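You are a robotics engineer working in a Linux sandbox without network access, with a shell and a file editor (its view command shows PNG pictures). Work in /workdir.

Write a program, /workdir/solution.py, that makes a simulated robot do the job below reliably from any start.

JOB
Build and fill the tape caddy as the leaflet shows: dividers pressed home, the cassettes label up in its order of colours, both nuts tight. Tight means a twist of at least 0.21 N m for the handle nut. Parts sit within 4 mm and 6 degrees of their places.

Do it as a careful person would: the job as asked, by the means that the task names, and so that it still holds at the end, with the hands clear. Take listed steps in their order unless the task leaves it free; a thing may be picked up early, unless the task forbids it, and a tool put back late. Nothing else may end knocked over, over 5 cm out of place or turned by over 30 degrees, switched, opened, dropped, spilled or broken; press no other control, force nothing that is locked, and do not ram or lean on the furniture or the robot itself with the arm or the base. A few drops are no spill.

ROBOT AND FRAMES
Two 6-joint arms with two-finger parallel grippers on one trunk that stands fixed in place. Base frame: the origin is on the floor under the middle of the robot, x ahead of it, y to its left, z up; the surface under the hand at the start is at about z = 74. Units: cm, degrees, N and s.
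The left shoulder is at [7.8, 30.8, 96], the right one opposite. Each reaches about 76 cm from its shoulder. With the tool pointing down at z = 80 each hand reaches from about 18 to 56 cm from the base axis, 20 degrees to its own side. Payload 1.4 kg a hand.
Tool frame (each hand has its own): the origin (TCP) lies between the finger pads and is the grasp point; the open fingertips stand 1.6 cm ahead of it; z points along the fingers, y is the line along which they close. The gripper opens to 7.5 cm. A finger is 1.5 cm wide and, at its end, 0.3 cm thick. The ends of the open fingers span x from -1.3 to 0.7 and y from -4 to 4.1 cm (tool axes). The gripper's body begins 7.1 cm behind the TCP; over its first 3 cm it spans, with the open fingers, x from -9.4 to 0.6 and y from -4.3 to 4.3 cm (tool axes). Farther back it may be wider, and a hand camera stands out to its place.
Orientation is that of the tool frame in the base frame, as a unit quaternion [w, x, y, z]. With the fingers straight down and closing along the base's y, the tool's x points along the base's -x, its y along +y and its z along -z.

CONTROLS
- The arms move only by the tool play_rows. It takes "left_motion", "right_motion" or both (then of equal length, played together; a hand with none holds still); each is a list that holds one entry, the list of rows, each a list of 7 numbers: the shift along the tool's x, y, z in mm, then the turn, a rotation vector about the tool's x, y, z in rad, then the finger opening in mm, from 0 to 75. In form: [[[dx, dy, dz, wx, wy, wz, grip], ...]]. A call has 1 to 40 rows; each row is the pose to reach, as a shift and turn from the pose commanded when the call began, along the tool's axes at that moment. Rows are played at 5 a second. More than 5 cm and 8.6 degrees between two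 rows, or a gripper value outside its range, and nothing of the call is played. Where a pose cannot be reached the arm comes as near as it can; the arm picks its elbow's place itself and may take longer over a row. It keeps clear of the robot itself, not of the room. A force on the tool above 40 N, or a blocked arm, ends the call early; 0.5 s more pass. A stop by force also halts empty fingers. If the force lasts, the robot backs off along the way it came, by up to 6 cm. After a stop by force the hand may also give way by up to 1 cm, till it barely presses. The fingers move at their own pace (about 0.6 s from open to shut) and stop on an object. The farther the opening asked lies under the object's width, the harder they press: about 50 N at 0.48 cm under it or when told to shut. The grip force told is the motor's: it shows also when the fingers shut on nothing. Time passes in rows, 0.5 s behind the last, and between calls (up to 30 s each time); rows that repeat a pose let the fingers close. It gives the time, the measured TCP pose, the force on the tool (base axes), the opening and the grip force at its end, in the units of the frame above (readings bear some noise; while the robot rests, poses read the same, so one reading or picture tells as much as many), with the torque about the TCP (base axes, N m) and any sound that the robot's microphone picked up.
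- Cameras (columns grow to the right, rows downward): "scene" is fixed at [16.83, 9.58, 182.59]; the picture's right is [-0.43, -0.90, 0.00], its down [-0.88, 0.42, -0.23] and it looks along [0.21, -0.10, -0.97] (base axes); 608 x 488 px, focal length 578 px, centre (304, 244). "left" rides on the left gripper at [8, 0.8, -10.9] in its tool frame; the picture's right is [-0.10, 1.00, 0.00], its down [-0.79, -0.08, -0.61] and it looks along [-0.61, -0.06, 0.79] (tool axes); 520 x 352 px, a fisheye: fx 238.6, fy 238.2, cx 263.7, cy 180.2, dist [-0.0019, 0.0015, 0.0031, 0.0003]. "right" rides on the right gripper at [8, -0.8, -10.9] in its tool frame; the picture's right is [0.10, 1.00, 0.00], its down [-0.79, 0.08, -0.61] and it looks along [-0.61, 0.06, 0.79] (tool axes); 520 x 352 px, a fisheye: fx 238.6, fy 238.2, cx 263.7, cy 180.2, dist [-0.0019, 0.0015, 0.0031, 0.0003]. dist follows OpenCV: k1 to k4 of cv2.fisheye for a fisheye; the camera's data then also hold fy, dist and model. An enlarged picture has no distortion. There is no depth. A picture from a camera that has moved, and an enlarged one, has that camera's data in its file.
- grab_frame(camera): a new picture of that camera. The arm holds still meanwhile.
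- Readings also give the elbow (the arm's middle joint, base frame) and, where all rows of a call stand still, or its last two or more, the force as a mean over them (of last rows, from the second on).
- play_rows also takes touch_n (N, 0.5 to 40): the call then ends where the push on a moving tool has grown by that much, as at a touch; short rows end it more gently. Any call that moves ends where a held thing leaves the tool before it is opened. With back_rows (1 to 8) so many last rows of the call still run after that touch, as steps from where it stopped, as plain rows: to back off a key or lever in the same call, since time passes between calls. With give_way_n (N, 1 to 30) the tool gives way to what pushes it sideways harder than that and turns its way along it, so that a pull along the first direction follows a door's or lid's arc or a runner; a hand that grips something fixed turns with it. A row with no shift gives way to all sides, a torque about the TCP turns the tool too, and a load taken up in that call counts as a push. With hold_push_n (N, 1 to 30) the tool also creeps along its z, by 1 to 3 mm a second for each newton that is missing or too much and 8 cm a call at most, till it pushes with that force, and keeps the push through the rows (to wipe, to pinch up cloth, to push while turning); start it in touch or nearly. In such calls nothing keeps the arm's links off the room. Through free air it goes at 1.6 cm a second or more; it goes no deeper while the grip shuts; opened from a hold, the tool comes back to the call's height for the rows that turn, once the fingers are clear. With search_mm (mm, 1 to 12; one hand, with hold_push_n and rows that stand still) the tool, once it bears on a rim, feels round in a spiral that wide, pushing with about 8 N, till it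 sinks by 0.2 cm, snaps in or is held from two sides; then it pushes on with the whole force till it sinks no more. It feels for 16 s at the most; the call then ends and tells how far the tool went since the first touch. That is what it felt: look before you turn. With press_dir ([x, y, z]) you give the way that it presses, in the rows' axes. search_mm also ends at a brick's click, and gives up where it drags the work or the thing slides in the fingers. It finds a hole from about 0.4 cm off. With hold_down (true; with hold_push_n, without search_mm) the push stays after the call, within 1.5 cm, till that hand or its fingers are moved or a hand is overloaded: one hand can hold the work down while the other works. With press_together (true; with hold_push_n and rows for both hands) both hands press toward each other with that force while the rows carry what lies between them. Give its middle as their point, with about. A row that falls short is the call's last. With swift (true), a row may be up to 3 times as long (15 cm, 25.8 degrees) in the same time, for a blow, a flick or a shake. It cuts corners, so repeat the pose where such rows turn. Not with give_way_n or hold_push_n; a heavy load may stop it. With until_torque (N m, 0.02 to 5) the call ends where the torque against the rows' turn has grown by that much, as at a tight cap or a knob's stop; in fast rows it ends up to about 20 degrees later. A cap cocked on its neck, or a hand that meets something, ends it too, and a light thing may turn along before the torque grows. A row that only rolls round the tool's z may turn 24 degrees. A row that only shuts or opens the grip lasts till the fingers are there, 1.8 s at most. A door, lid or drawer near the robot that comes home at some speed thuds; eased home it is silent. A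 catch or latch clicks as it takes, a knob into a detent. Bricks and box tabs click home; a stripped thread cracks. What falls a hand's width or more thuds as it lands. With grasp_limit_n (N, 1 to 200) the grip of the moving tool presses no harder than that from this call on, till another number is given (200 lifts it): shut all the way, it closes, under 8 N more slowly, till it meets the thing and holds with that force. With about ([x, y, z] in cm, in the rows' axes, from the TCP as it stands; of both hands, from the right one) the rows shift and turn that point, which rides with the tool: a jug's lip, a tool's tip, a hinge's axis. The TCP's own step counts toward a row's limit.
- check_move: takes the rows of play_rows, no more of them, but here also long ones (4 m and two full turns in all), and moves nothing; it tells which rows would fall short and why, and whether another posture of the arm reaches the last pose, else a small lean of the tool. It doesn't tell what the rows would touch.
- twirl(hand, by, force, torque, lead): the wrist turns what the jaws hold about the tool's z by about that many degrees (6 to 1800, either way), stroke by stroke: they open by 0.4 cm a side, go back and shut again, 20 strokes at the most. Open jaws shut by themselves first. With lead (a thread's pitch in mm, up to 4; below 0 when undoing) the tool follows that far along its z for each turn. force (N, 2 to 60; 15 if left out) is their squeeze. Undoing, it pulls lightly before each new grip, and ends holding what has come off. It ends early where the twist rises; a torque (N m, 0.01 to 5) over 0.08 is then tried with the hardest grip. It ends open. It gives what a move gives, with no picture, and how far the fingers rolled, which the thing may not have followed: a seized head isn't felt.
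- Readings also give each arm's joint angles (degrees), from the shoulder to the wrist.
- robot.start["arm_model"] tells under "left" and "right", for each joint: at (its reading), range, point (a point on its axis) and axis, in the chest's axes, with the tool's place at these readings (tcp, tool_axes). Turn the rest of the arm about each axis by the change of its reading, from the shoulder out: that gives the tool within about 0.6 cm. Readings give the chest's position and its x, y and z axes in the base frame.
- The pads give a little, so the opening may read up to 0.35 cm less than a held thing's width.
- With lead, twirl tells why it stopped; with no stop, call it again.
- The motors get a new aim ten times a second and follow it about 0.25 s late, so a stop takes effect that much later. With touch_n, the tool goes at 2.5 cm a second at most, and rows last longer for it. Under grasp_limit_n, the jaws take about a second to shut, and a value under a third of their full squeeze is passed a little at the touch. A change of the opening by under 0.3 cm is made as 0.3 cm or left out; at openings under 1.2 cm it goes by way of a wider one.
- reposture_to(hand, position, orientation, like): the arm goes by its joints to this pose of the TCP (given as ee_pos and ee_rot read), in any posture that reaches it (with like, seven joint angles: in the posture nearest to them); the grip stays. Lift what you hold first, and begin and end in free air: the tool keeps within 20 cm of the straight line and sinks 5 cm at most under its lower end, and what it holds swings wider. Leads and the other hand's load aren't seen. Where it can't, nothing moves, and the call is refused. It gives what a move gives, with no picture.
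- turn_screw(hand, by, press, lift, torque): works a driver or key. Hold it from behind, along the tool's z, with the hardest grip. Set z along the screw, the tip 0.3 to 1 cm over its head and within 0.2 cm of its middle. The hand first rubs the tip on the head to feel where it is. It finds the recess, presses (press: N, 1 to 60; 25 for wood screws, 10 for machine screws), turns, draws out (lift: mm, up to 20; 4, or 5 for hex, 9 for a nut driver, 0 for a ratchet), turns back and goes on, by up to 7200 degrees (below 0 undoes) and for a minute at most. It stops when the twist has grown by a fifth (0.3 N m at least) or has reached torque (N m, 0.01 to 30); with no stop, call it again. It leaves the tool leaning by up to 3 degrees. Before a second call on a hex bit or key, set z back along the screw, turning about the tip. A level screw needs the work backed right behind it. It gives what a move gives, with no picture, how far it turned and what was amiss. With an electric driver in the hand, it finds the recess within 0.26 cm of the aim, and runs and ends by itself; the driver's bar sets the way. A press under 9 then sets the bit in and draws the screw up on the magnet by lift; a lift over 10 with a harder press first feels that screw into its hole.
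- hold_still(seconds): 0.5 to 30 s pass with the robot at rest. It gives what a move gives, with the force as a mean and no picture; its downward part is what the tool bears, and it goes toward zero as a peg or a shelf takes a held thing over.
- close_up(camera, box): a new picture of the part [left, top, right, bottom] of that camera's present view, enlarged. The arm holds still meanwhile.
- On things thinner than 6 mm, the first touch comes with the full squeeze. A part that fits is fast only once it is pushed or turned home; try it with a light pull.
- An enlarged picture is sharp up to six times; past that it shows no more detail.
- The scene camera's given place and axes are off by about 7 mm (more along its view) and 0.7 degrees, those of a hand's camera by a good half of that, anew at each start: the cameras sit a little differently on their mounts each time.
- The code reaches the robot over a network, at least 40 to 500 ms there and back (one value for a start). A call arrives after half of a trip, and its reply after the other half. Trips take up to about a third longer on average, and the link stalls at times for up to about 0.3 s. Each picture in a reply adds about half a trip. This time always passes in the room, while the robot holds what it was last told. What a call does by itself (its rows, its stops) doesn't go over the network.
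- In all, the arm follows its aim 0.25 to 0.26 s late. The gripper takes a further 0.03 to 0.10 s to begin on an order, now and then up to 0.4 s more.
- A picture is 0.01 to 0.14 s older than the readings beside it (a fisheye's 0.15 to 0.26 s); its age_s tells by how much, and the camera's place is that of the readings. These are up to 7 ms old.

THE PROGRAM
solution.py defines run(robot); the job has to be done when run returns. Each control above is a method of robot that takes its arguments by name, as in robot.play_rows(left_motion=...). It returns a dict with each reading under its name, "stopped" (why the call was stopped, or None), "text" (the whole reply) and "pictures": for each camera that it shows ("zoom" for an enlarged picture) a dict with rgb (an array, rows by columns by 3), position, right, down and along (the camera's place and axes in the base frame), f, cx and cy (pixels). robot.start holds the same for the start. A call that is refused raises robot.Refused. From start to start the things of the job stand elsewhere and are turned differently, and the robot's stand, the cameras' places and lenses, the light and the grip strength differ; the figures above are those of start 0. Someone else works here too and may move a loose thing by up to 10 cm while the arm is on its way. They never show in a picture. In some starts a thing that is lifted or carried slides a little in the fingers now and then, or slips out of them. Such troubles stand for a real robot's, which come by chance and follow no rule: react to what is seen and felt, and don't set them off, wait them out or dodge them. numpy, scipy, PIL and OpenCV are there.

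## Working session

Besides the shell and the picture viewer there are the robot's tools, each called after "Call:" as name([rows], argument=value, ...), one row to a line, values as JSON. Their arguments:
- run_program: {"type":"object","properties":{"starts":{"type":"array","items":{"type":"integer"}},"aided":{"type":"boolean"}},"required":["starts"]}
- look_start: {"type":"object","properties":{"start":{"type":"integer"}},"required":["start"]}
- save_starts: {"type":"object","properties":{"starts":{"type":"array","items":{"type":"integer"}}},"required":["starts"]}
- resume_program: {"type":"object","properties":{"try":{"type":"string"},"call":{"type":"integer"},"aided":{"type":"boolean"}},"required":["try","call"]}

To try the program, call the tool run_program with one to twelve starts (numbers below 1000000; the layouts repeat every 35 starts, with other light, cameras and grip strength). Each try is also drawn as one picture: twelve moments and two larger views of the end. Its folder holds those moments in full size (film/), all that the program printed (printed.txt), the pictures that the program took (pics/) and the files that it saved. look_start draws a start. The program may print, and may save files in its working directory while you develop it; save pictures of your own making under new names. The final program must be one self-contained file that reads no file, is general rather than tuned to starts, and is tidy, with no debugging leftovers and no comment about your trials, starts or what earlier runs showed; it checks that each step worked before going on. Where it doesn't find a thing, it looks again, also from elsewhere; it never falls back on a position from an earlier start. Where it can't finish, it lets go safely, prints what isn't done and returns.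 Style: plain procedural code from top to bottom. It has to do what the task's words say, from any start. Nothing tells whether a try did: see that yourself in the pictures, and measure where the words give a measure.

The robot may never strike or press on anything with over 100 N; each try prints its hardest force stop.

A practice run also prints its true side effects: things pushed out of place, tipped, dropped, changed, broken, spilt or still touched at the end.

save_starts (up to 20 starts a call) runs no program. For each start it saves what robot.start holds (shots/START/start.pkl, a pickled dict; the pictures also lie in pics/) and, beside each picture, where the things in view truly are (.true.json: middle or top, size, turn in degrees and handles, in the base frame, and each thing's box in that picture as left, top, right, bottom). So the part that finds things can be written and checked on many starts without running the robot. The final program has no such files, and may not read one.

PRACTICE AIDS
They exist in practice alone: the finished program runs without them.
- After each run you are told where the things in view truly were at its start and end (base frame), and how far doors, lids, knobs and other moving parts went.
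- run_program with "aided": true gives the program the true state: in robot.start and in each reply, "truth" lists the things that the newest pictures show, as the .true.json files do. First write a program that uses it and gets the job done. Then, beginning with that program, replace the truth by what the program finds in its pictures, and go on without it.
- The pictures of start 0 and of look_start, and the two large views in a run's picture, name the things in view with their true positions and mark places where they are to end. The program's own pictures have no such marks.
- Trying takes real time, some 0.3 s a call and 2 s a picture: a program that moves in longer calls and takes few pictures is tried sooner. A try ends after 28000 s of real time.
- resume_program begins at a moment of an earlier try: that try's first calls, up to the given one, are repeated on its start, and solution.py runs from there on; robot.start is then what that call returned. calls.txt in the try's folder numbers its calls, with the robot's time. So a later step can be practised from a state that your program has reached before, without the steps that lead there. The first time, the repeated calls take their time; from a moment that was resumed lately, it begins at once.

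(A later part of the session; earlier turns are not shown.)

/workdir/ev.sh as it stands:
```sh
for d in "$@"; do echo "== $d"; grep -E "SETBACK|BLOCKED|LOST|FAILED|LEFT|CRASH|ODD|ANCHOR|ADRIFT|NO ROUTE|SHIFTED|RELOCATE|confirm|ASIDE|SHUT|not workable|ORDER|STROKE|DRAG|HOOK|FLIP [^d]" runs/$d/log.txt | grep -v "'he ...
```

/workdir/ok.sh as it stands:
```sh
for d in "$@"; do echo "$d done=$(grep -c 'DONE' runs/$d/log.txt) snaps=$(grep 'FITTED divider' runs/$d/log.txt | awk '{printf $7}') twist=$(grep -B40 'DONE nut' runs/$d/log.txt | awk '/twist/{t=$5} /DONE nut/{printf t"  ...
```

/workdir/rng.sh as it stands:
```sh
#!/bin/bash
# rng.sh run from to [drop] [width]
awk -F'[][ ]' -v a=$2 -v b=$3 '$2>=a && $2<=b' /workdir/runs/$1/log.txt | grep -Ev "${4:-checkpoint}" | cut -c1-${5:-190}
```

Call:
run_program(starts=[69,96,90,56,57,59,62,63,65,66,67,68])

```text
start 69: the program ran to its end; ended at 3187 s after 2164 calls; force stops 0; side effects: none; picture: runs/054_start69/film.png
truly, at the start (base frame, cm): caddy base middle [68.8, -1.6, 81.7], turned 87.0 degrees; caddy upright middle [59.0, -44.9, 79.2], turned 82.0 degrees; caddy upright middle [42.3, -36.1, 79.2], turned 109.0 degrees; caddy handle middle [61.7, -29.2, 74.8], turned -158.0 degrees; head cleaner bottle middle [50.8, -11.9, 77.7], turned 104.0 degrees; green cassette middle [46.1, 21.5, 78.0], turned -109.0 degrees; red cassette middle [49.3, 30.9, 78.0], turned -109.0 degrees; blue cassette middle [44.0, 15.2, 78.0], turned -109.0 degrees; yellow cassette middle [47.2, 24.6, 78.0], turned -109.0 degrees; purple cassette middle [50.4, 34.0, 78.0], turned -109.0 degrees; orange cassette middle [45.1, 18.4, 78.0], turned -109.0 degrees; black cassette middle [48.2, 27.7, 78.0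], turned -109.0 degrees; tape divider middle [41.7, 4.5, 74.7], turned -126.0 degrees; tape divider middle [41.1, -59.9, 74.7], turned -98.0 degrees; tape divider middle [59.7, -60.3, 74.7], turned -22.0 degrees; tape divider middle [48.2, -18.0, 74.7], turned -82.0 degrees
truly, at the end (base frame, cm): caddy base middle [54.8, -5.5, 81.7], turned 89.0 degrees; caddy upright middle [54.6, -19.9, 81.2], turned 89.0 degrees; caddy upright middle [54.9, 4.2, 81.2], turned 91.0 degrees; caddy handle middle [54.8, -7.8, 87.3], turned -91.0 degrees; head cleaner bottle middle [54.8, 8.1, 78.4], turned 1.0 degrees; green cassette middle [54.8, -18.0, 79.4], turned -90.0 degrees; red cassette middle [54.8, -14.7, 79.4], turned -90.0 degrees; blue cassette middle [54.9, -11.3, 79.4], turned -90.0 degrees; yellow cassette middle [54.8, -7.9, 79.4], turned -90.0 degrees; purple cassette middle [55.0, -4.5, 79.4], turned -90.0 degrees; orange cassette middle [55.0, -1.1, 79.4], turned -90.0 degrees; black cassette middle [55.0, 2.2, 79.4], turned -90.0 degrees; tape divider middle [54.9, 0.5, 77.9], turned 90.0 degrees; tape divider middle [54.7, -12.9, 77.9], turned 90.0 degrees; tape divider middle [54.7, -16.2, 77.9], turned 90.0 degrees; tape divider middle [54.8, -2.8, 77.9], turned -91.0 degrees

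start 96: the program ran to its end; ended at 2810 s after 1690 calls; force stops 0; side effects: none; picture: runs/054_start96/film.png
truly, at the start (base frame, cm): caddy base middle [50.0, -6.0, 81.7], turned -90.0 degrees; caddy upright middle [47.5, -56.9, 79.2], turned -95.0 degrees; caddy upright middle [68.2, -40.6, 79.2], turned -35.0 degrees; caddy handle middle [37.8, -6.1, 74.8], turned -89.0 degrees; head cleaner bottle middle [33.4, -29.6, 77.7], turned -133.0 degrees; green cassette middle [41.6, 23.6, 78.0], turned -97.0 degrees; red cassette middle [42.7, 33.4, 78.0], turned -97.0 degrees; blue cassette middle [40.8, 17.1, 78.0], turned -97.0 degrees; yellow cassette middle [41.9, 26.9, 78.0], turned -97.0 degrees; purple cassette middle [43.1, 36.7, 78.0], turned -97.0 degrees; orange cassette middle [41.2, 20.3, 78.0], turned -97.0 degrees; black cassette middle [42.3, 30.2, 78.0], turned -97.0 degrees; tape divider middle [60.6, -0.6, 74.7], turned -51.0 degrees; tape divider middle [35.3, -43.2, 74.7], turned -117.0 degrees; tape divider middle [48.3, -38.6, 74.7], turned -60.0 degrees; tape divider middle [41.1, -28.8, 74.7], turned -159.0 degrees
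truly, at the end (base frame, cm): caddy base middle [49.7, -6.1, 81.7], turned -90.0 degrees; caddy upright middle [49.7, -15.8, 81.2], turned -90.0 degrees; caddy upright middle [49.9, 8.4, 81.2], turned -91.0 degrees; caddy handle middle [49.8, -3.7, 87.3], turned 90.0 degrees; head cleaner bottle middle [49.6, -19.8, 78.4], turned 95.0 degrees; green cassette middle [49.9, 6.5, 79.4], turned -90.0 degrees; red cassette middle [49.7, 3.0, 79.4], turned -91.0 degrees; blue cassette middle [49.9, -0.4, 79.4], turned -90.0 degrees; yellow cassette middle [49.8, -3.8, 79.4], turned -90.0 degrees; purple cassette middle [49.8, -7.2, 79.4], turned -90.0 degrees; orange cassette middle [49.7, -10.4, 79.4], turned -90.0 degrees; black cassette middle [49.8, -13.9, 79.4], turned -90.0 degrees; tape divider middle [49.8, 1.3, 77.9], turned 90.0 degrees; tape divider middle [49.7, -8.7, 77.9], turned 90.0 degrees; tape divider middle [49.7, -5.4, 77.9], turned 89.0 degrees; tape divider middle [49.8, -2.0, 77.9], turned -91.0 degrees

start 90: the program ran to its end; ended at 3187 s after 2132 calls; force stops 0; side effects: none; picture: runs/054_start90/film.png
truly, at the start (base frame, cm): caddy base middle [60.6, -2.9, 81.7], turned 81.0 degrees; caddy upright middle [49.1, -39.9, 79.2], turned -157.0 degrees; caddy upright middle [54.4, -50.5, 79.2], turned 83.0 degrees; caddy handle middle [42.6, -3.8, 74.8], turned -106.0 degrees; head cleaner bottle middle [74.8, -23.5, 77.7], turned -143.0 degrees; green cassette middle [42.2, 22.3, 78.0], turned -91.0 degrees; red cassette middle [42.4, 32.2, 78.0], turned -91.0 degrees; blue cassette middle [42.1, 15.7, 78.0], turned -91.0 degrees; yellow cassette middle [42.3, 25.6, 78.0], turned -91.0 degrees; purple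 cassette middle [42.5, 35.5, 78.0], turned -91.0 degrees; orange cassette middle [42.2, 19.0, 78.0], turned -91.0 degrees; black cassette middle [42.4, 28.9, 78.0], turned -91.0 degrees; tape divider middle [45.1, -27.7, 74.7], turned 120.0 degrees; tape divider middle [42.0, -57.6, 74.7], turned -11.0 degrees; tape divider middle [38.3, -35.9, 74.7], turned -87.0 degrees; tape divider middle [59.3, -40.6, 74.7], turned 3.0 degrees
truly, at the end (base frame, cm): caddy base middle [56.4, -6.0, 81.7], turned 95.0 degrees; caddy upright middle [55.5, 3.6, 81.2], turned -85.0 degrees; caddy upright middle [57.8, -20.3, 81.2], turned 95.0 degrees; caddy handle middle [56.7, -8.4, 87.3], turned -84.0 degrees; head cleaner bottle middle [55.1, 7.5, 78.4], turned -41.0 degrees; green cassette middle [57.7, -18.3, 79.4], turned -85.0 degrees; red cassette middle [57.4, -15.1, 79.4], turned -85.0 degrees; blue cassette middle [57.1, -11.6, 79.4], turned -85.0 degrees; yellow cassette middle [56.7, -8.2, 79.4], turned -85.0 degrees; purple cassette middle [56.3, -5.0, 79.4], turned -84.0 degrees; orange cassette middle [56.1, -1.8, 79.4], turned -85.0 degrees; black cassette middle [55.8, 1.7, 79.4], turned -85.0 degrees; tape divider middle [57.4, -16.7, 77.9], turned -84.0 degrees; tape divider middle [57.1, -13.4, 77.9], turned -85.0 degrees; handle nut middle [55.6, 3.6, 88.8], turned -155.0 degrees; handle nut middle [57.8, -20.3, 88.8], turned -88.0 degrees

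start 56: the program ran to its end; ended at 2368 s after 1770 calls; force stops 0; side effects: none; picture: runs/054_start56/film.png
truly, at the start (base frame, cm): caddy base middle [48.6, 3.2, 81.7], turned -91.0 degrees; caddy upright middle [45.1, -27.3, 79.2], turned -108.0 degrees; caddy upright middle [47.1, -41.0, 79.2], turned -37.0 degrees; caddy handle middle [35.1, -2.2, 74.8], turned -95.0 degrees; head cleaner bottle middle [50.0, -33.0, 77.7], turned 98.0 degrees; green cassette middle [44.9, 33.4, 78.0], turned -86.0 degrees; red cassette middle [44.2, 43.3, 78.0], turned -86.0 degrees; blue cassette middle [45.3, 26.8, 78.0], turned -86.0 degrees; yellow cassette middle [44.6, 36.7, 78.0], turned -86.0 degrees; purple cassette middle [44.0, 46.6, 78.0], turned -86.0 degrees; orange cassette middle [45.1, 30.1, 78.0], turned -86.0 degrees; black cassette middle [44.4, 40.0, 78.0], turned -86.0 degrees; tape divider middle [44.2, -19.9, 74.7], turned 36.0 degrees; tape divider middle [64.0, -10.6, 74.7], turned -174.0 degrees; tape divider middle [54.1, -23.3, 74.7], turned -149.0 degrees; tape divider middle [73.0, -11.0, 74.7], turned 119.0 degrees
truly, at the end (base frame, cm): caddy base middle [48.6, 3.2, 81.7], turned -92.0 degrees; caddy upright middle [49.0, 17.6, 81.2], turned -91.0 degrees; caddy upright middle [48.3, -6.4, 81.2], turned -92.0 degrees; caddy handle middle [48.7, 5.6, 87.3], turned 88.0 degrees; head cleaner bottle middle [48.1, -10.4, 78.4], turned 131.0 degrees; green cassette middle [49.0, 15.6, 79.4], turned -91.0 degrees; red cassette middle [49.0, 12.3, 79.4], turned -91.0 degrees; blue cassette middle [48.8, 8.9, 79.4], turned -91.0 degrees; yellow cassette middle [48.6, 5.6, 79.4], turned -92.0 degrees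; purple cassette middle [48.6, 2.3, 79.4], turned -91.0 degrees; orange cassette middle [48.4, -1.1, 79.4], turned -92.0 degrees; black cassette middle [48.3, -4.5, 79.4], turned -92.0 degrees; tape divider middle [48.4, -2.7, 77.9], turned -91.0 degrees; tape divider middle [48.5, 0.6, 77.9], turned -91.0 degrees; handle nut middle [48.3, -6.4, 88.8], turned 23.0 degrees; handle nut middle [49.0, 17.7, 88.8], turned 61.0 degrees

start 57: the program ran to its end; ended at 2818 s after 1786 calls; force stops 0; side effects: none; picture: runs/054_start57/film.png
truly, at the start (base frame, cm): caddy base middle [45.5, 7.1, 81.7], turned 90.0 degrees; caddy upright middle [42.8, -28.0, 79.2], turned 45.0 degrees; caddy upright middle [50.3, -33.1, 79.2], turned -145.0 degrees; caddy handle middle [29.4, 10.2, 74.8], turned -90.0 degrees; head cleaner bottle middle [57.2, 3.3, 77.7], turned 11.0 degrees; green cassette middle [37.6, 36.9, 78.0], turned -100.0 degrees; red cassette middle [39.3, 46.6, 78.0], turned -100.0 degrees; blue cassette middle [36.5, 30.4, 78.0], turned -100.0 degrees; yellow cassette middle [38.2, 40.1, 78.0], turned -100.0 degrees; purple cassette middle [39.9, 49.9, 78.0], turned -100.0 degrees; orange cassette middle [37.0, 33.6, 78.0], turned -100.0 degrees; black cassette middle [38.8, 43.4, 78.0], turned -100.0 degrees; tape divider middle [30.9, -33.8, 74.7], turned 151.0 degrees; tape divider middle [32.4, -11.8, 74.7], turned -64.0 degrees; tape divider middle [34.0, -20.9, 74.7], turned -141.0 degrees; tape divider middle [43.5, -15.1, 74.7], turned -30.0 degrees
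truly, at the end (base frame, cm): caddy base middle [45.5, 7.2, 81.7], turned 90.0 degrees; caddy upright middle [45.5, 16.8, 81.2], turned 90.0 degrees; caddy upright middle [45.6, -7.2, 81.2], turned -90.0 degrees; caddy handle middle [45.4, 4.7, 87.3], turned -90.0 degrees; head cleaner bottle middle [45.3, 20.8, 78.4], turned -58.0 degrees; green cassette middle [45.5, -5.4, 79.4], turned -90.0 degrees; red cassette middle [45.4, -1.9, 79.4], turned -90.0 degrees; blue cassette middle [45.4, 1.4, 79.4], turned -90.0 degrees; yellow cassette middle [45.5, 4.8, 79.4], turned -90.0 degrees; purple cassette middle [45.5, 8.1, 79.4], turned -90.0 degrees; orange cassette middle [45.6, 11.4, 79.4], turned -90.0 degrees; black cassette middle [45.5, 14.9, 79.4], turned -90.0 degrees; handle nut middle [45.5, -7.3, 88.8], turned 41.0 degrees; handle nut middle [45.4, 16.8, 88.8], turned -1.0 degrees; tape holder middle [38.2, 40.1, 75.2], turned -100.0 degrees

start 59: the program ran to its end; ended at 2254 s after 1602 calls; force stops 0; side effects: none; picture: runs/054_start59/film.png
truly, at the start (base frame, cm): caddy base middle [45.2, -0.6, 81.7], turned -86.0 degrees; caddy upright middle [28.5, -49.4, 79.2], turned 89.0 degrees; caddy upright middle [27.6, -32.6, 79.2], turned -173.0 degrees; caddy handle middle [31.3, 0.4, 74.8], turned -83.0 degrees; head cleaner bottle middle [58.6, 6.8, 77.7], turned -9.0 degrees; green cassette middle [35.3, 30.1, 78.0], turned -98.0 degrees; red cassette middle [36.7, 39.9, 78.0], turned -98.0 degrees; blue cassette middle [34.4, 23.6, 78.0], turned -98.0 degrees; yellow cassette middle [35.8, 33.4, 78.0], turned -98.0 degrees; purple cassette middle [37.2, 43.2, 78.0], turned -98.0 degrees; orange cassette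 middle [34.9, 26.9, 78.0], turned -98.0 degrees; black cassette middle [36.2, 36.7, 78.0], turned -98.0 degrees; tape divider middle [35.2, -43.9, 74.7], turned -105.0 degrees; tape divider middle [51.8, -24.0, 74.7], turned 155.0 degrees; tape divider middle [44.5, -39.2, 74.7], turned 40.0 degrees; tape divider middle [59.7, -24.8, 74.7], turned -145.0 degrees
truly, at the end (base frame, cm): caddy base middle [45.2, -0.6, 81.7], turned -86.0 degrees; caddy upright middle [45.9, -10.2, 81.2], turned 95.0 degrees; caddy upright middle [44.1, 13.8, 81.2], turned -86.0 degrees; caddy handle middle [45.0, 1.8, 87.3], turned -85.0 degrees; head cleaner bottle middle [46.1, -14.2, 78.4], turned 15.0 degrees; green cassette middle [44.3, 11.8, 79.4], turned -85.0 degrees; red cassette middle [44.5, 8.4, 79.4], turned -85.0 degrees; blue cassette middle [44.8, 5.0, 79.4], turned -85.0 degrees; yellow cassette middle [44.9, 1.8, 79.4], turned -85.0 degrees; purple cassette middle [45.3, -1.6, 79.4], turned -85.0 degrees; orange cassette middle [45.6, -5.0, 79.4], turned -86.0 degrees; black cassette middle [45.9, -8.3, 79.4], turned -85.0 degrees; tape divider middle [45.7, -6.6, 77.9], turned -86.0 degrees; tape divider middle [45.4, -3.2, 77.9], turned -85.0 degrees; tape divider middle [45.1, 0.1, 77.9], turned 94.0 degrees; handle nut middle [44.1, 13.8, 88.8], turned -61.0 degrees

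start 62: the program ran to its end; ended at 2348 s after 1740 calls; force stops 0; side effects: none; picture: runs/054_start62/film.png
truly, at the start (base frame, cm): caddy base middle [50.0, -6.0, 81.7], turned -90.0 degrees; caddy upright middle [33.7, -50.5, 79.2], turned 75.0 degrees; caddy upright middle [33.2, -26.6, 79.2], turned 57.0 degrees; caddy handle middle [38.6, -2.8, 74.8], turned -94.0 degrees; head cleaner bottle middle [58.6, -28.5, 77.7], turned -163.0 degrees; green cassette middle [40.3, 22.8, 78.0], turned -102.0 degrees; red cassette middle [42.3, 32.5, 78.0], turned -102.0 degrees; blue cassette middle [38.9, 16.3, 78.0], turned -102.0 degrees; yellow cassette middle [41.0, 26.0, 78.0], turned -102.0 degrees; purple cassette middle [43.0, 35.7, 78.0], turned -102.0 degrees; orange cassette middle [39.6, 19.6, 78.0], turned -102.0 degrees; black cassette middle [41.6, 29.3, 78.0], turned -102.0 degrees; tape divider middle [66.1, -9.0, 74.7], turned -13.0 degrees; tape divider middle [63.3, -41.1, 74.7], turned -23.0 degrees; tape divider middle [39.6, -37.8, 74.7], turned -55.0 degrees; tape divider middle [50.1, -45.5, 74.7], turned -86.0 degrees
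truly, at the end (base frame, cm): caddy base middle [50.0, -6.0, 81.7], turned -90.0 degrees; caddy upright middle [49.9, -15.7, 81.2], turned 90.0 degrees; caddy upright middle [50.0, 8.4, 81.2], turned 90.0 degrees; caddy handle middle [49.9, -3.6, 87.3], turned 90.0 degrees; head cleaner bottle middle [49.9, -19.6, 78.4], turned -148.0 degrees; green cassette middle [50.0, 6.4, 79.4], turned -90.0 degrees; red cassette middle [50.0, 3.1, 79.4], turned -90.0 degrees; blue cassette middle [50.0, -0.3, 79.4], turned -90.0 degrees; yellow cassette middle [49.8, -3.7, 79.4], turned -90.0 degrees; purple cassette middle [50.0, -6.9, 79.4], turned -90.0 degrees; orange cassette middle [50.0, -10.3, 79.4], turned -90.0 degrees; black cassette middle [50.0, -13.8, 79.4], turned -90.0 degrees; tape divider middle [49.9, -8.6, 77.9], turned -90.0 degrees; tape divider middle [50.0, -1.9, 77.9], turned 90.0 degrees; tape divider middle [50.0, 1.4, 77.9], turned -90.0 degrees; tape divider middle [50.0, -5.3, 77.9], turned 90.0 degrees

start 63: the program ran to its end; ended at 2614 s after 1696 calls; force stops 0; side effects: none; picture: runs/054_start63/film.png
truly, at the start (base frame, cm): caddy base middle [49.8, -5.7, 81.7], turned -91.0 degrees; caddy upright middle [50.0, -41.0, 79.2], turned 159.0 degrees; caddy upright middle [34.4, -39.7, 79.2], turned -77.0 degrees; caddy handle middle [36.9, -9.7, 74.8], turned 77.0 degrees; head cleaner bottle middle [65.7, -14.8, 77.7], turned 71.0 degrees; green cassette middle [40.4, 23.2, 78.0], turned -81.0 degrees; red cassette middle [38.7, 33.0, 78.0], turned -81.0 degrees; blue cassette middle [41.4, 16.7, 78.0], turned -81.0 degrees; yellow cassette middle [39.8, 26.5, 78.0], turned -81.0 degrees; purple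 cassette middle [38.2, 36.3, 78.0], turned -81.0 degrees; orange cassette middle [40.9, 20.0, 78.0], turned -81.0 degrees; black cassette middle [39.3, 29.7, 78.0], turned -81.0 degrees; tape divider middle [60.6, -38.2, 74.7], turned 57.0 degrees; tape divider middle [42.4, -30.1, 74.7], turned 173.0 degrees; tape divider middle [32.9, -31.4, 74.7], turned 110.0 degrees; tape divider middle [42.5, -40.8, 74.7], turned 21.0 degrees
truly, at the end (base frame, cm): caddy base middle [49.8, -5.7, 81.7], turned -92.0 degrees; caddy upright middle [49.6, -15.3, 81.2], turned 88.0 degrees; caddy upright middle [50.3, 8.7, 81.2], turned -92.0 degrees; caddy handle middle [49.9, -3.3, 87.3], turned -92.0 degrees; head cleaner bottle middle [49.4, -19.2, 78.4], turned 99.0 degrees; green cassette middle [50.1, 6.7, 79.4], turned -92.0 degrees; red cassette middle [50.1, 3.4, 79.4], turned -91.0 degrees; blue cassette middle [50.1, 0.0, 79.4], turned -91.0 degrees; yellow cassette middle [49.8, -3.4, 79.4], turned -91.0 degrees; purple cassette middle [49.8, -6.7, 79.4], turned -91.0 degrees; orange cassette middle [49.7, -10.0, 79.4], turned -91.0 degrees; black cassette middle [49.5, -13.4, 79.4], turned -92.0 degrees; tape divider middle [49.7, -8.3, 77.9], turned -91.0 degrees; tape divider middle [49.9, -1.6, 77.9], turned -92.0 degrees; tape divider middle [50.0, 1.8, 77.9], turned -91.0 degrees; tape divider middle [49.8, -4.9, 77.9], turned -92.0 degrees

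start 65: the program ran to its end; ended at 2573 s after 1748 calls; force stops 0; side effects: none; picture: runs/054_start65/film.png
truly, at the start (base frame, cm): caddy base middle [50.0, 0.7, 81.7], turned -95.0 degrees; caddy upright middle [45.0, -26.1, 79.2], turned -44.0 degrees; caddy upright middle [67.6, -13.3, 79.2], turned -12.0 degrees; caddy handle middle [62.4, 4.5, 74.8], turned 91.0 degrees; head cleaner bottle middle [39.6, -35.6, 77.7], turned -66.0 degrees; green cassette middle [43.3, 37.2, 78.0], turned -97.0 degrees; red cassette middle [44.5, 47.1, 78.0], turned -97.0 degrees; blue cassette middle [42.6, 30.7, 78.0], turned -97.0 degrees; yellow cassette middle [43.7, 40.5, 78.0], turned -97.0 degrees; purple cassette middle [44.8, 50.3, 78.0], turned -97.0 degrees; orange cassette middle [43.0, 33.9, 78.0], turned -97.0 degrees; black cassette middle [44.1, 43.8, 78.0], turned -97.0 degrees; tape divider middle [36.2, 7.1, 74.7], turned 95.0 degrees; tape divider middle [35.6, -42.6, 74.7], turned 104.0 degrees; tape divider middle [53.0, -43.6, 74.7], turned 145.0 degrees; tape divider middle [31.8, -4.5, 74.7], turned 168.0 degrees
truly, at the end (base frame, cm): caddy base middle [45.7, 0.8, 81.7], turned -93.0 degrees; caddy upright middle [45.3, -8.8, 81.2], turned -93.0 degrees; caddy upright middle [46.5, 15.3, 81.2], turned -93.0 degrees; caddy handle middle [45.9, 3.2, 87.3], turned 87.0 degrees; head cleaner bottle middle [45.0, -12.8, 78.4], turned 124.0 degrees; green cassette middle [46.5, 13.2, 79.4], turned -92.0 degrees; red cassette middle [46.3, 9.8, 79.4], turned -93.0 degrees; blue cassette middle [46.1, 6.6, 79.4], turned -92.0 degrees; yellow cassette middle [46.0, 3.2, 79.4], turned -92.0 degrees; purple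 cassette middle [45.8, -0.1, 79.4], turned -93.0 degrees; orange cassette middle [45.5, -3.5, 79.4], turned -93.0 degrees; black cassette middle [45.3, -6.9, 79.4], turned -93.0 degrees; tape divider middle [45.8, 1.5, 77.9], turned 87.0 degrees; tape divider middle [45.6, -1.8, 77.9], turned -92.0 degrees; tape divider middle [45.5, -5.2, 77.9], turned -93.0 degrees; handle nut middle [46.5, 15.2, 88.8], turned 173.0 degrees

start 66: the program ran to its end; ended at 2816 s after 1830 calls; force stops 0; side effects: none; picture: runs/054_start66/film.png
truly, at the start (base frame, cm): caddy base middle [51.7, -1.1, 81.7], turned 84.0 degrees; caddy upright middle [42.7, -51.9, 79.2], turned -83.0 degrees; caddy upright middle [28.9, -43.3, 79.2], turned -165.0 degrees; caddy handle middle [33.5, 3.9, 74.8], turned 72.0 degrees; head cleaner bottle middle [43.4, -27.7, 77.7], turned 172.0 degrees; green cassette middle [31.6, 28.7, 78.0], turned -86.0 degrees; red cassette middle [30.9, 38.5, 78.0], turned -86.0 degrees; blue cassette middle [32.0, 22.1, 78.0], turned -86.0 degrees; yellow cassette middle [31.4, 32.0, 78.0], turned -86.0 degrees; purple cassette middle [30.7, 41.8, 78.0], turned -86.0 degrees; orange cassette middle [31.8, 25.4, 78.0], turned -86.0 degrees; black cassette middle [31.2, 35.3, 78.0], turned -86.0 degrees; tape divider middle [36.8, -18.3, 74.7], turned 131.0 degrees; tape divider middle [30.6, -31.5, 74.7], turned 1.0 degrees; tape divider middle [52.1, -26.3, 74.7], turned 158.0 degrees; tape divider middle [24.3, -17.8, 74.7], turned 69.0 degrees
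truly, at the end (base frame, cm): caddy base middle [51.7, -1.1, 81.7], turned 83.0 degrees; caddy upright middle [50.0, -15.4, 81.2], turned -96.0 degrees; caddy upright middle [52.8, 8.5, 81.2], turned -97.0 degrees; caddy handle middle [51.4, -3.6, 87.3], turned 83.0 degrees; head cleaner bottle middle [53.3, 12.3, 78.4], turned 142.0 degrees; green cassette middle [50.3, -13.5, 79.4], turned 83.0 degrees; red cassette middle [50.5, -10.2, 79.4], turned -96.0 degrees; blue cassette middle [51.1, -6.8, 79.4], turned -97.0 degrees; yellow cassette middle [51.4, -3.4, 79.4], turned -97.0 degrees; purple cassette middle [51.9, -0.2, 79.4], turned -97.0 degrees; orange cassette middle [52.3, 3.1, 79.4], turned -97.0 degrees; black cassette middle [52.6, 6.5, 79.4], turned 83.0 degrees; handle nut middle [52.8, 8.4, 88.8], turned -166.0 degrees; handle nut middle [50.0, -15.5, 88.8], turned -42.0 degrees; tape holder middle [31.4, 32.0, 75.2], turned -86.0 degrees

start 67: the program ran to its end; ended at 2272 s after 1690 calls; force stops 0; side effects: none; picture: runs/054_start67/film.png
truly, at the start (base frame, cm): caddy base middle [46.3, 7.1, 81.7], turned -93.0 degrees; caddy upright middle [53.5, -18.1, 79.2], turned 98.0 degrees; caddy upright middle [53.0, -46.8, 79.2], turned -117.0 degrees; caddy handle middle [34.2, 1.2, 74.8], turned 97.0 degrees; head cleaner bottle middle [58.4, -31.5, 77.7], turned -102.0 degrees; green cassette middle [41.1, 36.7, 78.0], turned -74.0 degrees; red cassette middle [38.4, 46.2, 78.0], turned -74.0 degrees; blue cassette middle [42.9, 30.4, 78.0], turned -74.0 degrees; yellow cassette middle [40.2, 39.9, 78.0], turned -74.0 degrees; purple cassette middle [37.4, 49.4, 78.0], turned -74.0 degrees; orange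 cassette middle [42.0, 33.5, 78.0], turned -74.0 degrees; black cassette middle [39.3, 43.1, 78.0], turned -74.0 degrees; tape divider middle [65.0, -31.6, 74.7], turned 27.0 degrees; tape divider middle [50.0, -39.7, 74.7], turned -127.0 degrees; tape divider middle [63.7, -6.0, 74.7], turned 44.0 degrees; tape divider middle [66.3, -16.2, 74.7], turned 134.0 degrees
truly, at the end (base frame, cm): caddy base middle [46.3, 7.1, 81.7], turned -93.0 degrees; caddy upright middle [47.1, 21.4, 81.2], turned 87.0 degrees; caddy upright middle [45.7, -2.6, 81.2], turned -93.0 degrees; caddy handle middle [46.3, 9.5, 87.3], turned -93.0 degrees; head cleaner bottle middle [45.5, -6.6, 78.4], turned -66.0 degrees; green cassette middle [47.0, 19.5, 79.4], turned -93.0 degrees; red cassette middle [46.7, 16.1, 79.4], turned -93.0 degrees; blue cassette middle [46.6, 12.7, 79.4], turned -93.0 degrees; yellow cassette middle [46.3, 9.5, 79.4], turned -93.0 degrees; purple cassette middle [46.2, 6.1, 79.4], turned -93.0 degrees; orange cassette middle [46.0, 2.8, 79.4], turned -93.0 degrees; black cassette middle [45.8, -0.6, 79.4], turned -93.0 degrees; tape divider middle [46.5, 11.1, 77.9], turned -93.0 degrees; tape divider middle [46.1, 4.5, 77.9], turned 87.0 degrees; tape divider middle [45.9, 1.1, 77.9], turned 86.0 degrees; tape divider middle [46.6, 14.5, 77.9], turned -93.0 degrees

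start 68: the program ran to its end; ended at 2403 s after 1719 calls; force stops 0; side effects: none; picture: runs/054_start68/film.png
truly, at the start (base frame, cm): caddy base middle [48.6, 7.0, 81.7], turned -88.0 degrees; caddy upright middle [52.1, -13.7, 79.2], turned 87.0 degrees; caddy upright middle [67.0, -2.6, 79.2], turned -169.0 degrees; caddy handle middle [35.9, 7.4, 74.8], turned -81.0 degrees; head cleaner bottle middle [35.7, -35.2, 77.7], turned -65.0 degrees; green cassette middle [36.7, 36.5, 78.0], turned -90.0 degrees; red cassette middle [36.8, 46.4, 78.0], turned -90.0 degrees; blue cassette middle [36.7, 29.9, 78.0], turned -90.0 degrees; yellow cassette middle [36.8, 39.8, 78.0], turned -90.0 degrees; purple cassette middle [36.8, 49.7, 78.0], turned -90.0 degrees; orange cassette middle [36.7, 33.2, 78.0], turned -90.0 degrees; black cassette middle [36.8, 43.1, 78.0], turned -90.0 degrees; tape divider middle [41.1, -22.2, 74.7], turned 57.0 degrees; tape divider middle [58.8, 6.0, 74.7], turned -178.0 degrees; tape divider middle [58.4, -30.7, 74.7], turned 156.0 degrees; tape divider middle [60.9, 20.6, 74.7], turned -81.0 degrees
truly, at the end (base frame, cm): caddy base middle [48.6, 7.0, 81.7], turned -88.0 degrees; caddy upright middle [48.9, -2.7, 81.2], turned 92.0 degrees; caddy upright middle [48.1, 21.4, 81.2], turned -88.0 degrees; caddy handle middle [48.5, 9.4, 87.3], turned 92.0 degrees; head cleaner bottle middle [49.0, -6.6, 78.4], turned -87.0 degrees; green cassette middle [48.1, 19.5, 79.4], turned -88.0 degrees; red cassette middle [48.2, 16.1, 79.4], turned -88.0 degrees; blue cassette middle [48.4, 12.7, 79.4], turned -88.0 degrees; yellow cassette middle [48.6, 9.4, 79.4], turned -88.0 degrees; purple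 cassette middle [48.7, 6.0, 79.4], turned -88.0 degrees; orange cassette middle [48.7, 2.7, 79.4], turned -87.0 degrees; black cassette middle [48.8, -0.8, 79.4], turned -88.0 degrees; tape divider middle [48.7, 4.4, 77.9], turned 92.0 degrees; tape divider middle [48.8, 1.1, 77.9], turned -89.0 degrees; handle nut middle [48.9, -2.6, 88.8], turned -84.0 degrees; handle nut middle [48.1, 21.4, 88.8], turned 32.0 degrees
```

```bash
cd /workdir; cp -r src old/src_ctx18b; ./ok.sh $(ls runs | grep ^054); ./ev.sh $(ls runs | grep ^054) | grep -Ev "HOOK|SHUT|STROKE|ORDER ok|DRAG|confirm|ASIDE PLAN|RELOCATE" | cut -c1-120
```

```text
054_start56 done=19 snaps=111111 twist=0.365 0.438  
054_start57 done=19 snaps=111111 twist=0.369 0.449  
054_start59 done=19 snaps=111111 twist=0.424 0.43  
054_start62 done=19 snaps=111111 twist=0.425 0.378  
054_start63 done=19 snaps=111111 twist=0.369 0.388  
054_start65 done=19 snaps=111111 twist=0.417 0.361  
054_start66 done=19 snaps=111111 twist=0.368 0.425  
054_start67 done=19 snaps=111111 twist=0.372 0.361  
054_start68 done=19 snaps=111111 twist=0.4 0.694  
054_start69 done=19 snaps=111111 twist=0.456 0.36  
054_start90 done=19 snaps=111111 twist=0.444 0.49  
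054_start96 done=19 snaps=111111 twist=0.455 0.378  
== 054_start56
[190 291s 37] BLOCKED divider 5 1.22
[293 426s 49] not workable
[293 426s 49] SETBACK pick
[429 595s 66] BLOCKED divider 2 1.12
[570 789s 82] play_rows ODD {'stopped': 'stopped in row 7 (left hand): the held thing left the tool'}
[572 790s 82] LOST nut 1
[811 1093s 108] BLOCKED red 3.89
[985 1275s 123] BLOCKED purple 3.94
[1000 1290s 125] BLOCKED purple 3.88
[1011 1300s 125] BLOCKED purple 3.92
[1081 1383s 131] BLOCKED orange 3.95
[1097 1395s 132] BLOCKED orange 3.87
[1713 2289s 164] LOST bottle
[1713 2289s 164] SETBACK pick
== 054_start57
[273 478s 81] BLOCKED divider 5 1.13
[414 698s 101] play_rows ODD {'stopped': 'stopped in row 5 (right hand): the held thing left the tool'}
[417 704s 101] NO ROUTE right
[417 704s 101] LOST divider 6
[640 1060s 128] BLOCKED upright 1 13.4
[659 1080s 129] BLOCKED upright 1 13.4
[851 1359s 142] BLOCKED red 3.9
[865 1376s 144] BLOCKED red 3.83
[875 1387s 144] BLOCKED red 3.81
[884 1397s 144] BLOCKED red 3.83
[1011 1556s 155] BLOCKED yellow 3.78
[1183 1774s 169] play_rows ODD {'stopped': 'stopped in row 7 (left hand): the held thing left the tool'}
[1185 1776s 169] LOST black
[1185 1776s 169] SETBACK pick
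[1296 1934s 187] BLOCKED handle 2.86
[1331 1980s 191] LOST nut 1
[1331 1980s 191] SETBACK pick
== 054_start59
[55 107s 23] SETBACK pick
[58 107s 28] SETBACK pick
[593 833s 93] NO ROUTE left
== 054_start62
[70 130s 22] LOST divider 6
[1009 1300s 119] BLOCKED purple 0.575
== 054_start63
[58 108s 19] LOST divider 1
[77 146s 27] LOST divider 1
[87 163s 32] FAILED divider 1
[87 163s 32] LOST divider 1
[820 1272s 106] BLOCKED blue 3.9
[1178 1762s 141] ASIDE [ 0.85 -0.11]
[1178 1762s 141] BLOCKED nut 1 0.443
== 054_start65
[53 101s 19] LOST handle
[74 142s 27] LOST handle
[94 173s 34] LOST handle
[336 575s 116] NO ROUTE right
[611 969s 142] BLOCKED divider 1 1.18
[686 1059s 148] BLOCKED upright 2 13.4
[817 1242s 158] BLOCKED green 3.98
[833 1261s 159] BLOCKED green 3.92
[840 1269s 159] BLOCKED green 3.9
[954 1410s 169] BLOCKED blue 3.86
[1084 1571s 180] BLOCKED purple 3.88
== 054_start66
[195 322s 38] BLOCKED divider 5 1.19
[775 1208s 97] BLOCKED red 3.89
[857 1316s 104] BLOCKED blue 3.79
[938 1419s 112] BLOCKED yellow 3.82
[973 1454s 115] BLOCKED yellow 0.859
[1057 1569s 123] SETBACK fit
== 054_start67
[61 102s 22] LOST divider 1
[78 131s 28] LOST divider 1
[96 158s 34] LOST divider 5
[909 1188s 122] BLOCKED yellow 3.87
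[1460 1910s 159] BLOCKED nut 2 0.607
== 054_start68
[65 108s 23] NO ROUTE left
[65 108s 23] NO ROUTE left
[702 966s 91] BLOCKED upright 1 13.4
[1467 1989s 151] SHIFTED rack
== 054_start69
[94 163s 47] ANCHOR left [ 0.77 -0.83  0.95] [-6.  -2.2  3.6]
[158 256s 59] SHIFTED base
[159 256s 59] SETBACK fit
[573 858s 118] LOST divider 6
[573 858s 118] SETBACK pick
[810 1298s 254] SHIFTED base
[832 1352s 287] SHIFTED base
[877 1430s 320] SHIFTED base
[879 1432s 320] SETBACK fit
[970 1565s 339] BLOCKED upright 2 13.5
[1351 2060s 415] ASIDE [-0.12 -0.52]
[1351 2060s 415] BLOCKED purple 3.87
[1442 2151s 424] BLOCKED orange 0.266
== 054_start90
[532 864s 141] BLOCKED divider 2 1.1
[623 994s 151] ASIDE [0.06 0.5 ]
[623 994s 151] BLOCKED divider 1 0.372
[788 1235s 160] BLOCKED upright 1 12.7
[829 1294s 164] BLOCKED on pick 2.5 1.22 [0.3 0.3 2.8]
[830 1297s 164] SETBACK pick
[948 1450s 178] ASIDE [ 0.17 -0.26]
[948 1450s 178] BLOCKED red 0.904
[960 1466s 180] SETBACK fit
[1094 1637s 192] BLOCKED yellow 3.91
[1112 1654s 194] BLOCKED yellow 3.85
[1122 1665s 194] BLOCKED yellow 3.71
[1131 1674s 194] BLOCKED yellow 3.83
[1150 1693s 196] BLOCKED yellow 3.71
[1164 1708s 196] BLOCKED yellow 3.66
[1175 1721s 197] BLOCKED yellow 3.61
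[1179 1725s 197] SETBACK fit
[1217 1763s 200] ASIDE [-0.16 -0.34]
[1217 1763s 200] BLOCKED yellow 0.478
[1811 2635s 240] ANCHOR right [0.87 0.16 0.35] [-2.2 -0.1 -0.6]
[2031 3032s 247] play_rows ODD {'stopped': 'stopped in row 19 (right hand): the held thing left the tool'}
== 054_start96
[149 256s 34] BLOCKED divider 3 1.18
[774 1265s 97] ASIDE [-0.1  -0.41]
[774 1265s 97] BLOCKED red 0.357
[951 1518s 115] BLOCKED purple 3.89
[1058 1671s 128] SHIFTED rack
[1058 1671s 128] SETBACK pick
[1060 1671s 129] SHIFTED rack
[1186 1867s 144] SHIFTED rack
[1444 2350s 163] SHIFTED rack
[1445 2350s 163] SETBACK fit
```

```bash
cd /workdir && ./rng.sh 054_start90 2020 2060 "checkpoint|settled" 150 | head -40; echo; ./rng.sh 054_start69 156 162 "checkpoint|settled" 150 | grep -E "base|SHIFT|RELOC"; ./rng.sh 054_start69 806 816 "checkpoint|settled" 150 | grep -E "base|SHIFT|RELOC";  ./rng.sh 054_start69 828 838 "checkpoint|settled" 150 | grep -E "base|SHIFT|RELOC"; ./rng.sh 054_start69 874 884 "checkpoint|settled" 150 | grep -E "base|SHIFT|RELOC"; echo;  ./rng.sh 054_start96 1054 1066 "checkpoint|settled" 150 | grep -E "rack|SHIFT|RELOC"
```

```text
[2022 3016s 247] track right base share 1 43 surprise 0.0683 [-0.02 -0.01  0.01 -0.03 -0.   -0.01] 
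[2023 3016s 247] track right nut 2 share 0.952 84 surprise 0.673 [ 0.01 -0.01 -0.05 -0.   -0.14  0.01] 
[2023 3016s 247] NUT 4.33 [-14.42  -0.01  14.95] [55.99 -6.89 73.98]
[2026 3021s 247] twist 0.0559 [ 2.3 -1.7  4.1] None
[2027 3022s 247] twist 0.0371 [ 1.6 -0.1  4.3] None
[2028 3023s 247] twist 0.0158 [1.4 0.  2.2] None
[2029 3024s 247] twist 0.0487 [-0.3  0.   2.8] None
[2031 3032s 247] play_rows ODD {'stopped': 'stopped in row 19 (right hand): the held thing left the tool; the commanded pose is now the measured one'}
[2038 3043s 247] track right base share 0.964 28 surprise 0.178 [ 0.02  0.01  0.03 -0.02 -0.01  0.02] 
[2039 3043s 247] track right nut 2 share 0.934 76 surprise 1.24 [ 0.06  0.03 -0.06 -0.02  0.    0.04] 
[2039 3043s 247] NUT 4.69 [-14.41  -0.01  14.92] [56.   -6.88 73.98]
[2042 3048s 247] twist 0.161 [ 2.5 -1.3  2.6] None
[2043 3049s 247] twist 0.192 [-2.6  0.   1.1] None
[2044 3050s 247] twist 0.186 [ 2.5 -0.4  3.6] None
[2045 3051s 247] twist 0.317 [ 2.3 -0.7  3.1] None
[2046 3052s 247] twist 0.49 [ 2.8 -1.3  2.9] None
[2048 3055s 247] DONE nut 2
[2049 3055s 247] track scene base share 0.781 64 surprise 7.6 [ 0.18  0.12 -0.   -0.01  0.01  0.01] 
[2049 3055s 247] track scene rack share 1 53 surprise 0.0663 [ 0.01 -0.01 -0.    0.01  0.01 -0.01] 
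[2049 3055s 247] track scene bottle share 0.808 26 surprise 0.149 [ 0.07 -0.04 -0.04 -0.03 -0.03  0.  ] 
[2049 3055s 248] COST 3.68
[2049 3055s 248] PLAN bottle 0 [('right', 3.0, [34.5, -7.5, 77.7]), ('left', 3.0, [54.5, 6.9, 78.5])]
[2051 3061s 248] track scene base share 0.754 61 surprise 0.262 [ 0.01 -0.   -0.   -0.03 -0.   -0.04] 
[2051 3061s 248] track scene rack share 1 57 surprise 0.0449 [ 0.01 -0.01 -0.    0.    0.01 -0.  ] 
[2051 3061s 248] track scene bottle share 0.808 26 surprise 0.106 [ 0.07  0.02 -0.03  0.01 -0.04  0.  ] 
[2052 3061s 249] track right bottle share 0.8 30 surprise 1.62 [-0.03 -0.18 -0.02 -0.08  0.08 -0.09] 
[2054 3064s 249] track right bottle share 0.663 83 surprise 7.01 [-0.15  0.34  0.    0.13 -0.1   0.26] 

[157 256s 58] track scene base share 0.944 125 surprise 1.84e+04 [ 3.51 -0.02  0.02  0.04  0.01 -0.05] WIDE
[158 256s 59] track scene base share 0.931 159 surprise 1.83e+04 [ 3.51 -0.    0.04  0.08 -0.03 -0.05] WIDE
[158 256s 59] SHIFTED base
[160 256s 68] RELOCATE base scene [0.96 0.96 0.96 0.96 0.96 0.96 0.96 0.96 0.96 0.96 0.96 0.96]
[162 272s 70] track scene base share 0.948 307 surprise 0.411 [ 0.   -0.01  0.02  0.03  0.    0.  ] 
[806 1280s 249] track scene base share 1 47 surprise 0.0857 [ 0.01 -0.01 -0.01  0.   -0.    0.01] 
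[808 1298s 253] track scene base share 0.788 66 surprise 0.06 [ 0.01 -0.   -0.01  0.   -0.    0.02] 
[809 1298s 254] track left base share 0.83 182 surprise 1.03e+03 [-3.21 -0.05  0.03 -0.04 -0.04  0.06] WIDE
[810 1298s 254] track scene base share 0.719 196 surprise 6.58e+03 [-3.36  0.03 -0.01  0.03 -0.01 -0.14] WIDE
[810 1298s 254] SHIFTED base
[811 1298s 254] track scene base share 0.8 65 surprise 0.0471 [ 0.01 -0.   -0.01  0.   -0.   -0.01] 
[812 1298s 267] RELOCATE base scene [0.78 0.78 0.78 0.78 0.78 0.78 0.78 0.78 0.78 0.78 0.78 0.78]
[814 1317s 270] track scene base share 0.979 48 surprise 0.156 [-0.   -0.02 -0.01  0.01  0.   -0.02] 
[815 1317s 271] track left base share 0.903 72 surprise 0.695 [ 0.07  0.   -0.03  0.06 -0.05  0.15] 
[828 1335s 283] track scene base share 1 42 surprise 0.103 [ 0.   -0.01 -0.01  0.   -0.   -0.02] 
[830 1352s 286] track scene base share 0.73 89 surprise 0.979 [ 0.05  0.01 -0.   -0.   -0.01  0.15] 
[831 1352s 287] track left base share 0.337 89 surprise 1.17 [-0.01 -0.02  0.04 -0.11 -0.04 -0.22] 
[832 1352s 287] track scene base share 0.489 139 surprise 0.5 [ 0.02  0.   -0.    0.   -0.01 -0.04] 
[832 1352s 287] SHIFTED base
[833 1352s 287] track scene base share 0.719 89 surprise 0.389 [ 0.03 -0.   -0.    0.   -0.01  0.03] 
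[834 1352s 299] RELOCATE base scene [0.79 0.79 0.79 0.79 0.79 0.79 0.79 0.79 0.79 0.79 0.79 0.79]
[836 1370s 303] track scene base share 0.979 47 surprise 0.0264 [ 0.   -0.   -0.01  0.01  0.   -0.  ] 
[837 1370s 303] track left base share 0.92 75 surprise 1.08 [ 0.12  0.   -0.02  0.06 -0.08  0.14] 
[876 1430s 320] track right base share 0.827 255 surprise 3.05e+03 [-3.41 -0.15 -0.    0.07 -0.01 -0.29] WIDE
[877 1430s 320] track scene base share 0.609 64 surprise 929 [ 0.78 -0.06 -0.    0.01 -0.    0.94] WIDE
[877 1430s 320] SHIFTED base
[880 1432s 332] RELOCATE base scene [0.72 0.72 0.72 0.72 0.72 0.7  0.7  0.7  0.7  0.7  0.7  0.7 ]
[882 1446s 332] track scene base share 0.918 49 surprise 1.66 [-0.01  0.05 -0.01  0.01  0.01 -0.13] 

[1054 1664s 127] track right orange share 0.843 83 surprise 1.69 [-0.05  0.02  0.08 -0.25 -0.43  0.03] 
[1055 1664s 127] track scene base share 0.969 65 surprise 1.23 [-0.02  0.02  0.    0.   -0.   -0.11] 
[1055 1664s 127] track scene rack share 0.651 109 surprise 0.61 [ 0.01  0.01 -0.03 -0.03  0.01 -0.1 ] WIDE
[1055 1664s 127] track scene handle share 1 39 surprise 0.0414 [-0.    0.   -0.    0.04  0.    0.01] 
[1055 1664s 127] track scene bottle share 0.944 18 surprise 0.102 [-0.01 -0.01 -0.04 -0.06  0.04  0.  ] 
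[1055 1664s 127] track scene nut 1 share 1 22 surprise 0.22 [ 0.01 -0.08 -0.24 -0.04 -0.01  0.01] 
[1055 1664s 127] track scene nut 2 share 0.5 22 surprise 0.0449 [-0.   -0.01  0.02 -0.    0.02 -0.  ] 
[1057 1671s 128] track scene base share 0.792 159 surprise 1.36 [-0.01  0.01 -0.   -0.    0.   -0.15] 
[1057 1671s 128] track scene rack share 0.545 55 surprise 1.63 [ 0.03 -0.03 -0.03  0.01  0.    0.11] 
[1057 1671s 128] track scene handle share 1 82 surprise 0.0597 [-0.   -0.   -0.    0.04 -0.01  0.02] 
[1057 1671s 128] track scene bottle share 1 18 surprise 0.0491 [-0.01 -0.   -0.02 -0.01  0.05  0.  ] 
[1057 1671s 128] track scene nut 1 share 1 22 surprise 0.279 [ 0.   -0.08 -0.25 -0.05 -0.    0.01] 
[1057 1671s 128] track scene nut 2 share 0.545 22 surprise 0.05 [-0.    0.01  0.05 -0.01  0.01 -0.  ] 
[1058 1671s 128] track scene rack share 0.325 77 surprise 5.17 [ 0.03 -0.05 -0.03  0.01  0.    0.31] 
[1058 1671s 128] SHIFTED rack
[1059 1671s 128] track scene base share 0.792 159 surprise 0.256 [-0.01  0.   -0.    0.    0.   -0.06] 
[1059 1671s 128] track scene rack share 0.491 55 surprise 5.14 [ 0.07 -0.04 -0.03  0.01  0.    0.21] 
[1059 1671s 128] track scene handle share 1 81 surprise 0.0548 [ 0.    0.   -0.01  0.04 -0.    0.01] 
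[1059 1671s 128] track scene bottle share 1 18 surprise 0.0317 [ 0.   -0.   -0.01 -0.01 -0.01  0.  ] 
[1059 1671s 129] track scene nut 1 share 1 22 surprise 0.234 [ 0.01 -0.08 -0.25 -0.04  0.    0.01] 
[1059 1671s 129] track scene nut 2 share 0.545 22 surprise 0.103 [ 0.    0.02  0.07 -0.02  0.02 -0.  ] 
[1060 1671s 129] track scene rack share 0.481 77 surprise 9.82 [ 0.09 -0.05 -0.04  0.02 -0.    0.38] 
[1060 1671s 129] SHIFTED rack
[1061 1671s 133] RELOCATE rack scene [0.64 0.64 0.55 0.55 0.54 0.54 0.54 0.54 0.54 0.53 0.53 0.53]
[1063 1681s 134] track scene base share 0.805 159 surprise 0.0626 [ 0.    0.   -0.   -0.01  0.01 -0.02] 
[1063 1681s 134] track scene rack share 0.407 54 surprise 0.35 [-0.03 -0.01 -0.01  0.   -0.    0.1 ] 
[1063 1681s 134] track scene handle share 1 78 surprise 0.102 [-0.   -0.   -0.01  0.04 -0.    0.  ] 
[1063 1681s 134] track scene bottle share 1 18 surprise 0.0835 [-0.01  0.   -0.02 -0.02  0.04  0.  ] 
[1063 1681s 134] track scene nut 1 share 1 22 surprise 0.238 [ 0.01 -0.08 -0.25 -0.03 -0.    0.01] 
[1063 1681s 134] track scene nut 2 share 0.545 22 surprise 0.0968 [ 0.    0.01  0.08  0.    0.02 -0.  ] 
[1064 1681s 134] track scene rack share 0.743 74 surprise 0.27 [ 0.05 -0.   -0.01  0.01  0.01  0.05] 
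[1065 1681s 134] track left black share 0.959 73 surprise 135 [-1.04 -0.06 -0.01 -0.    0.05 -0.4 ] WIDE
[1065 1681s 134] track left rack share 0.688 93 surprise 2.77 [ 0.04 -0.03 -0.    0.12 -0.16 -0.17] 
[1065 1681s 134] track left upright 1 share 0.83 47 surprise 0.782 [-0.04  0.01 -0.01 -0.07  0.01  0.07] 
```

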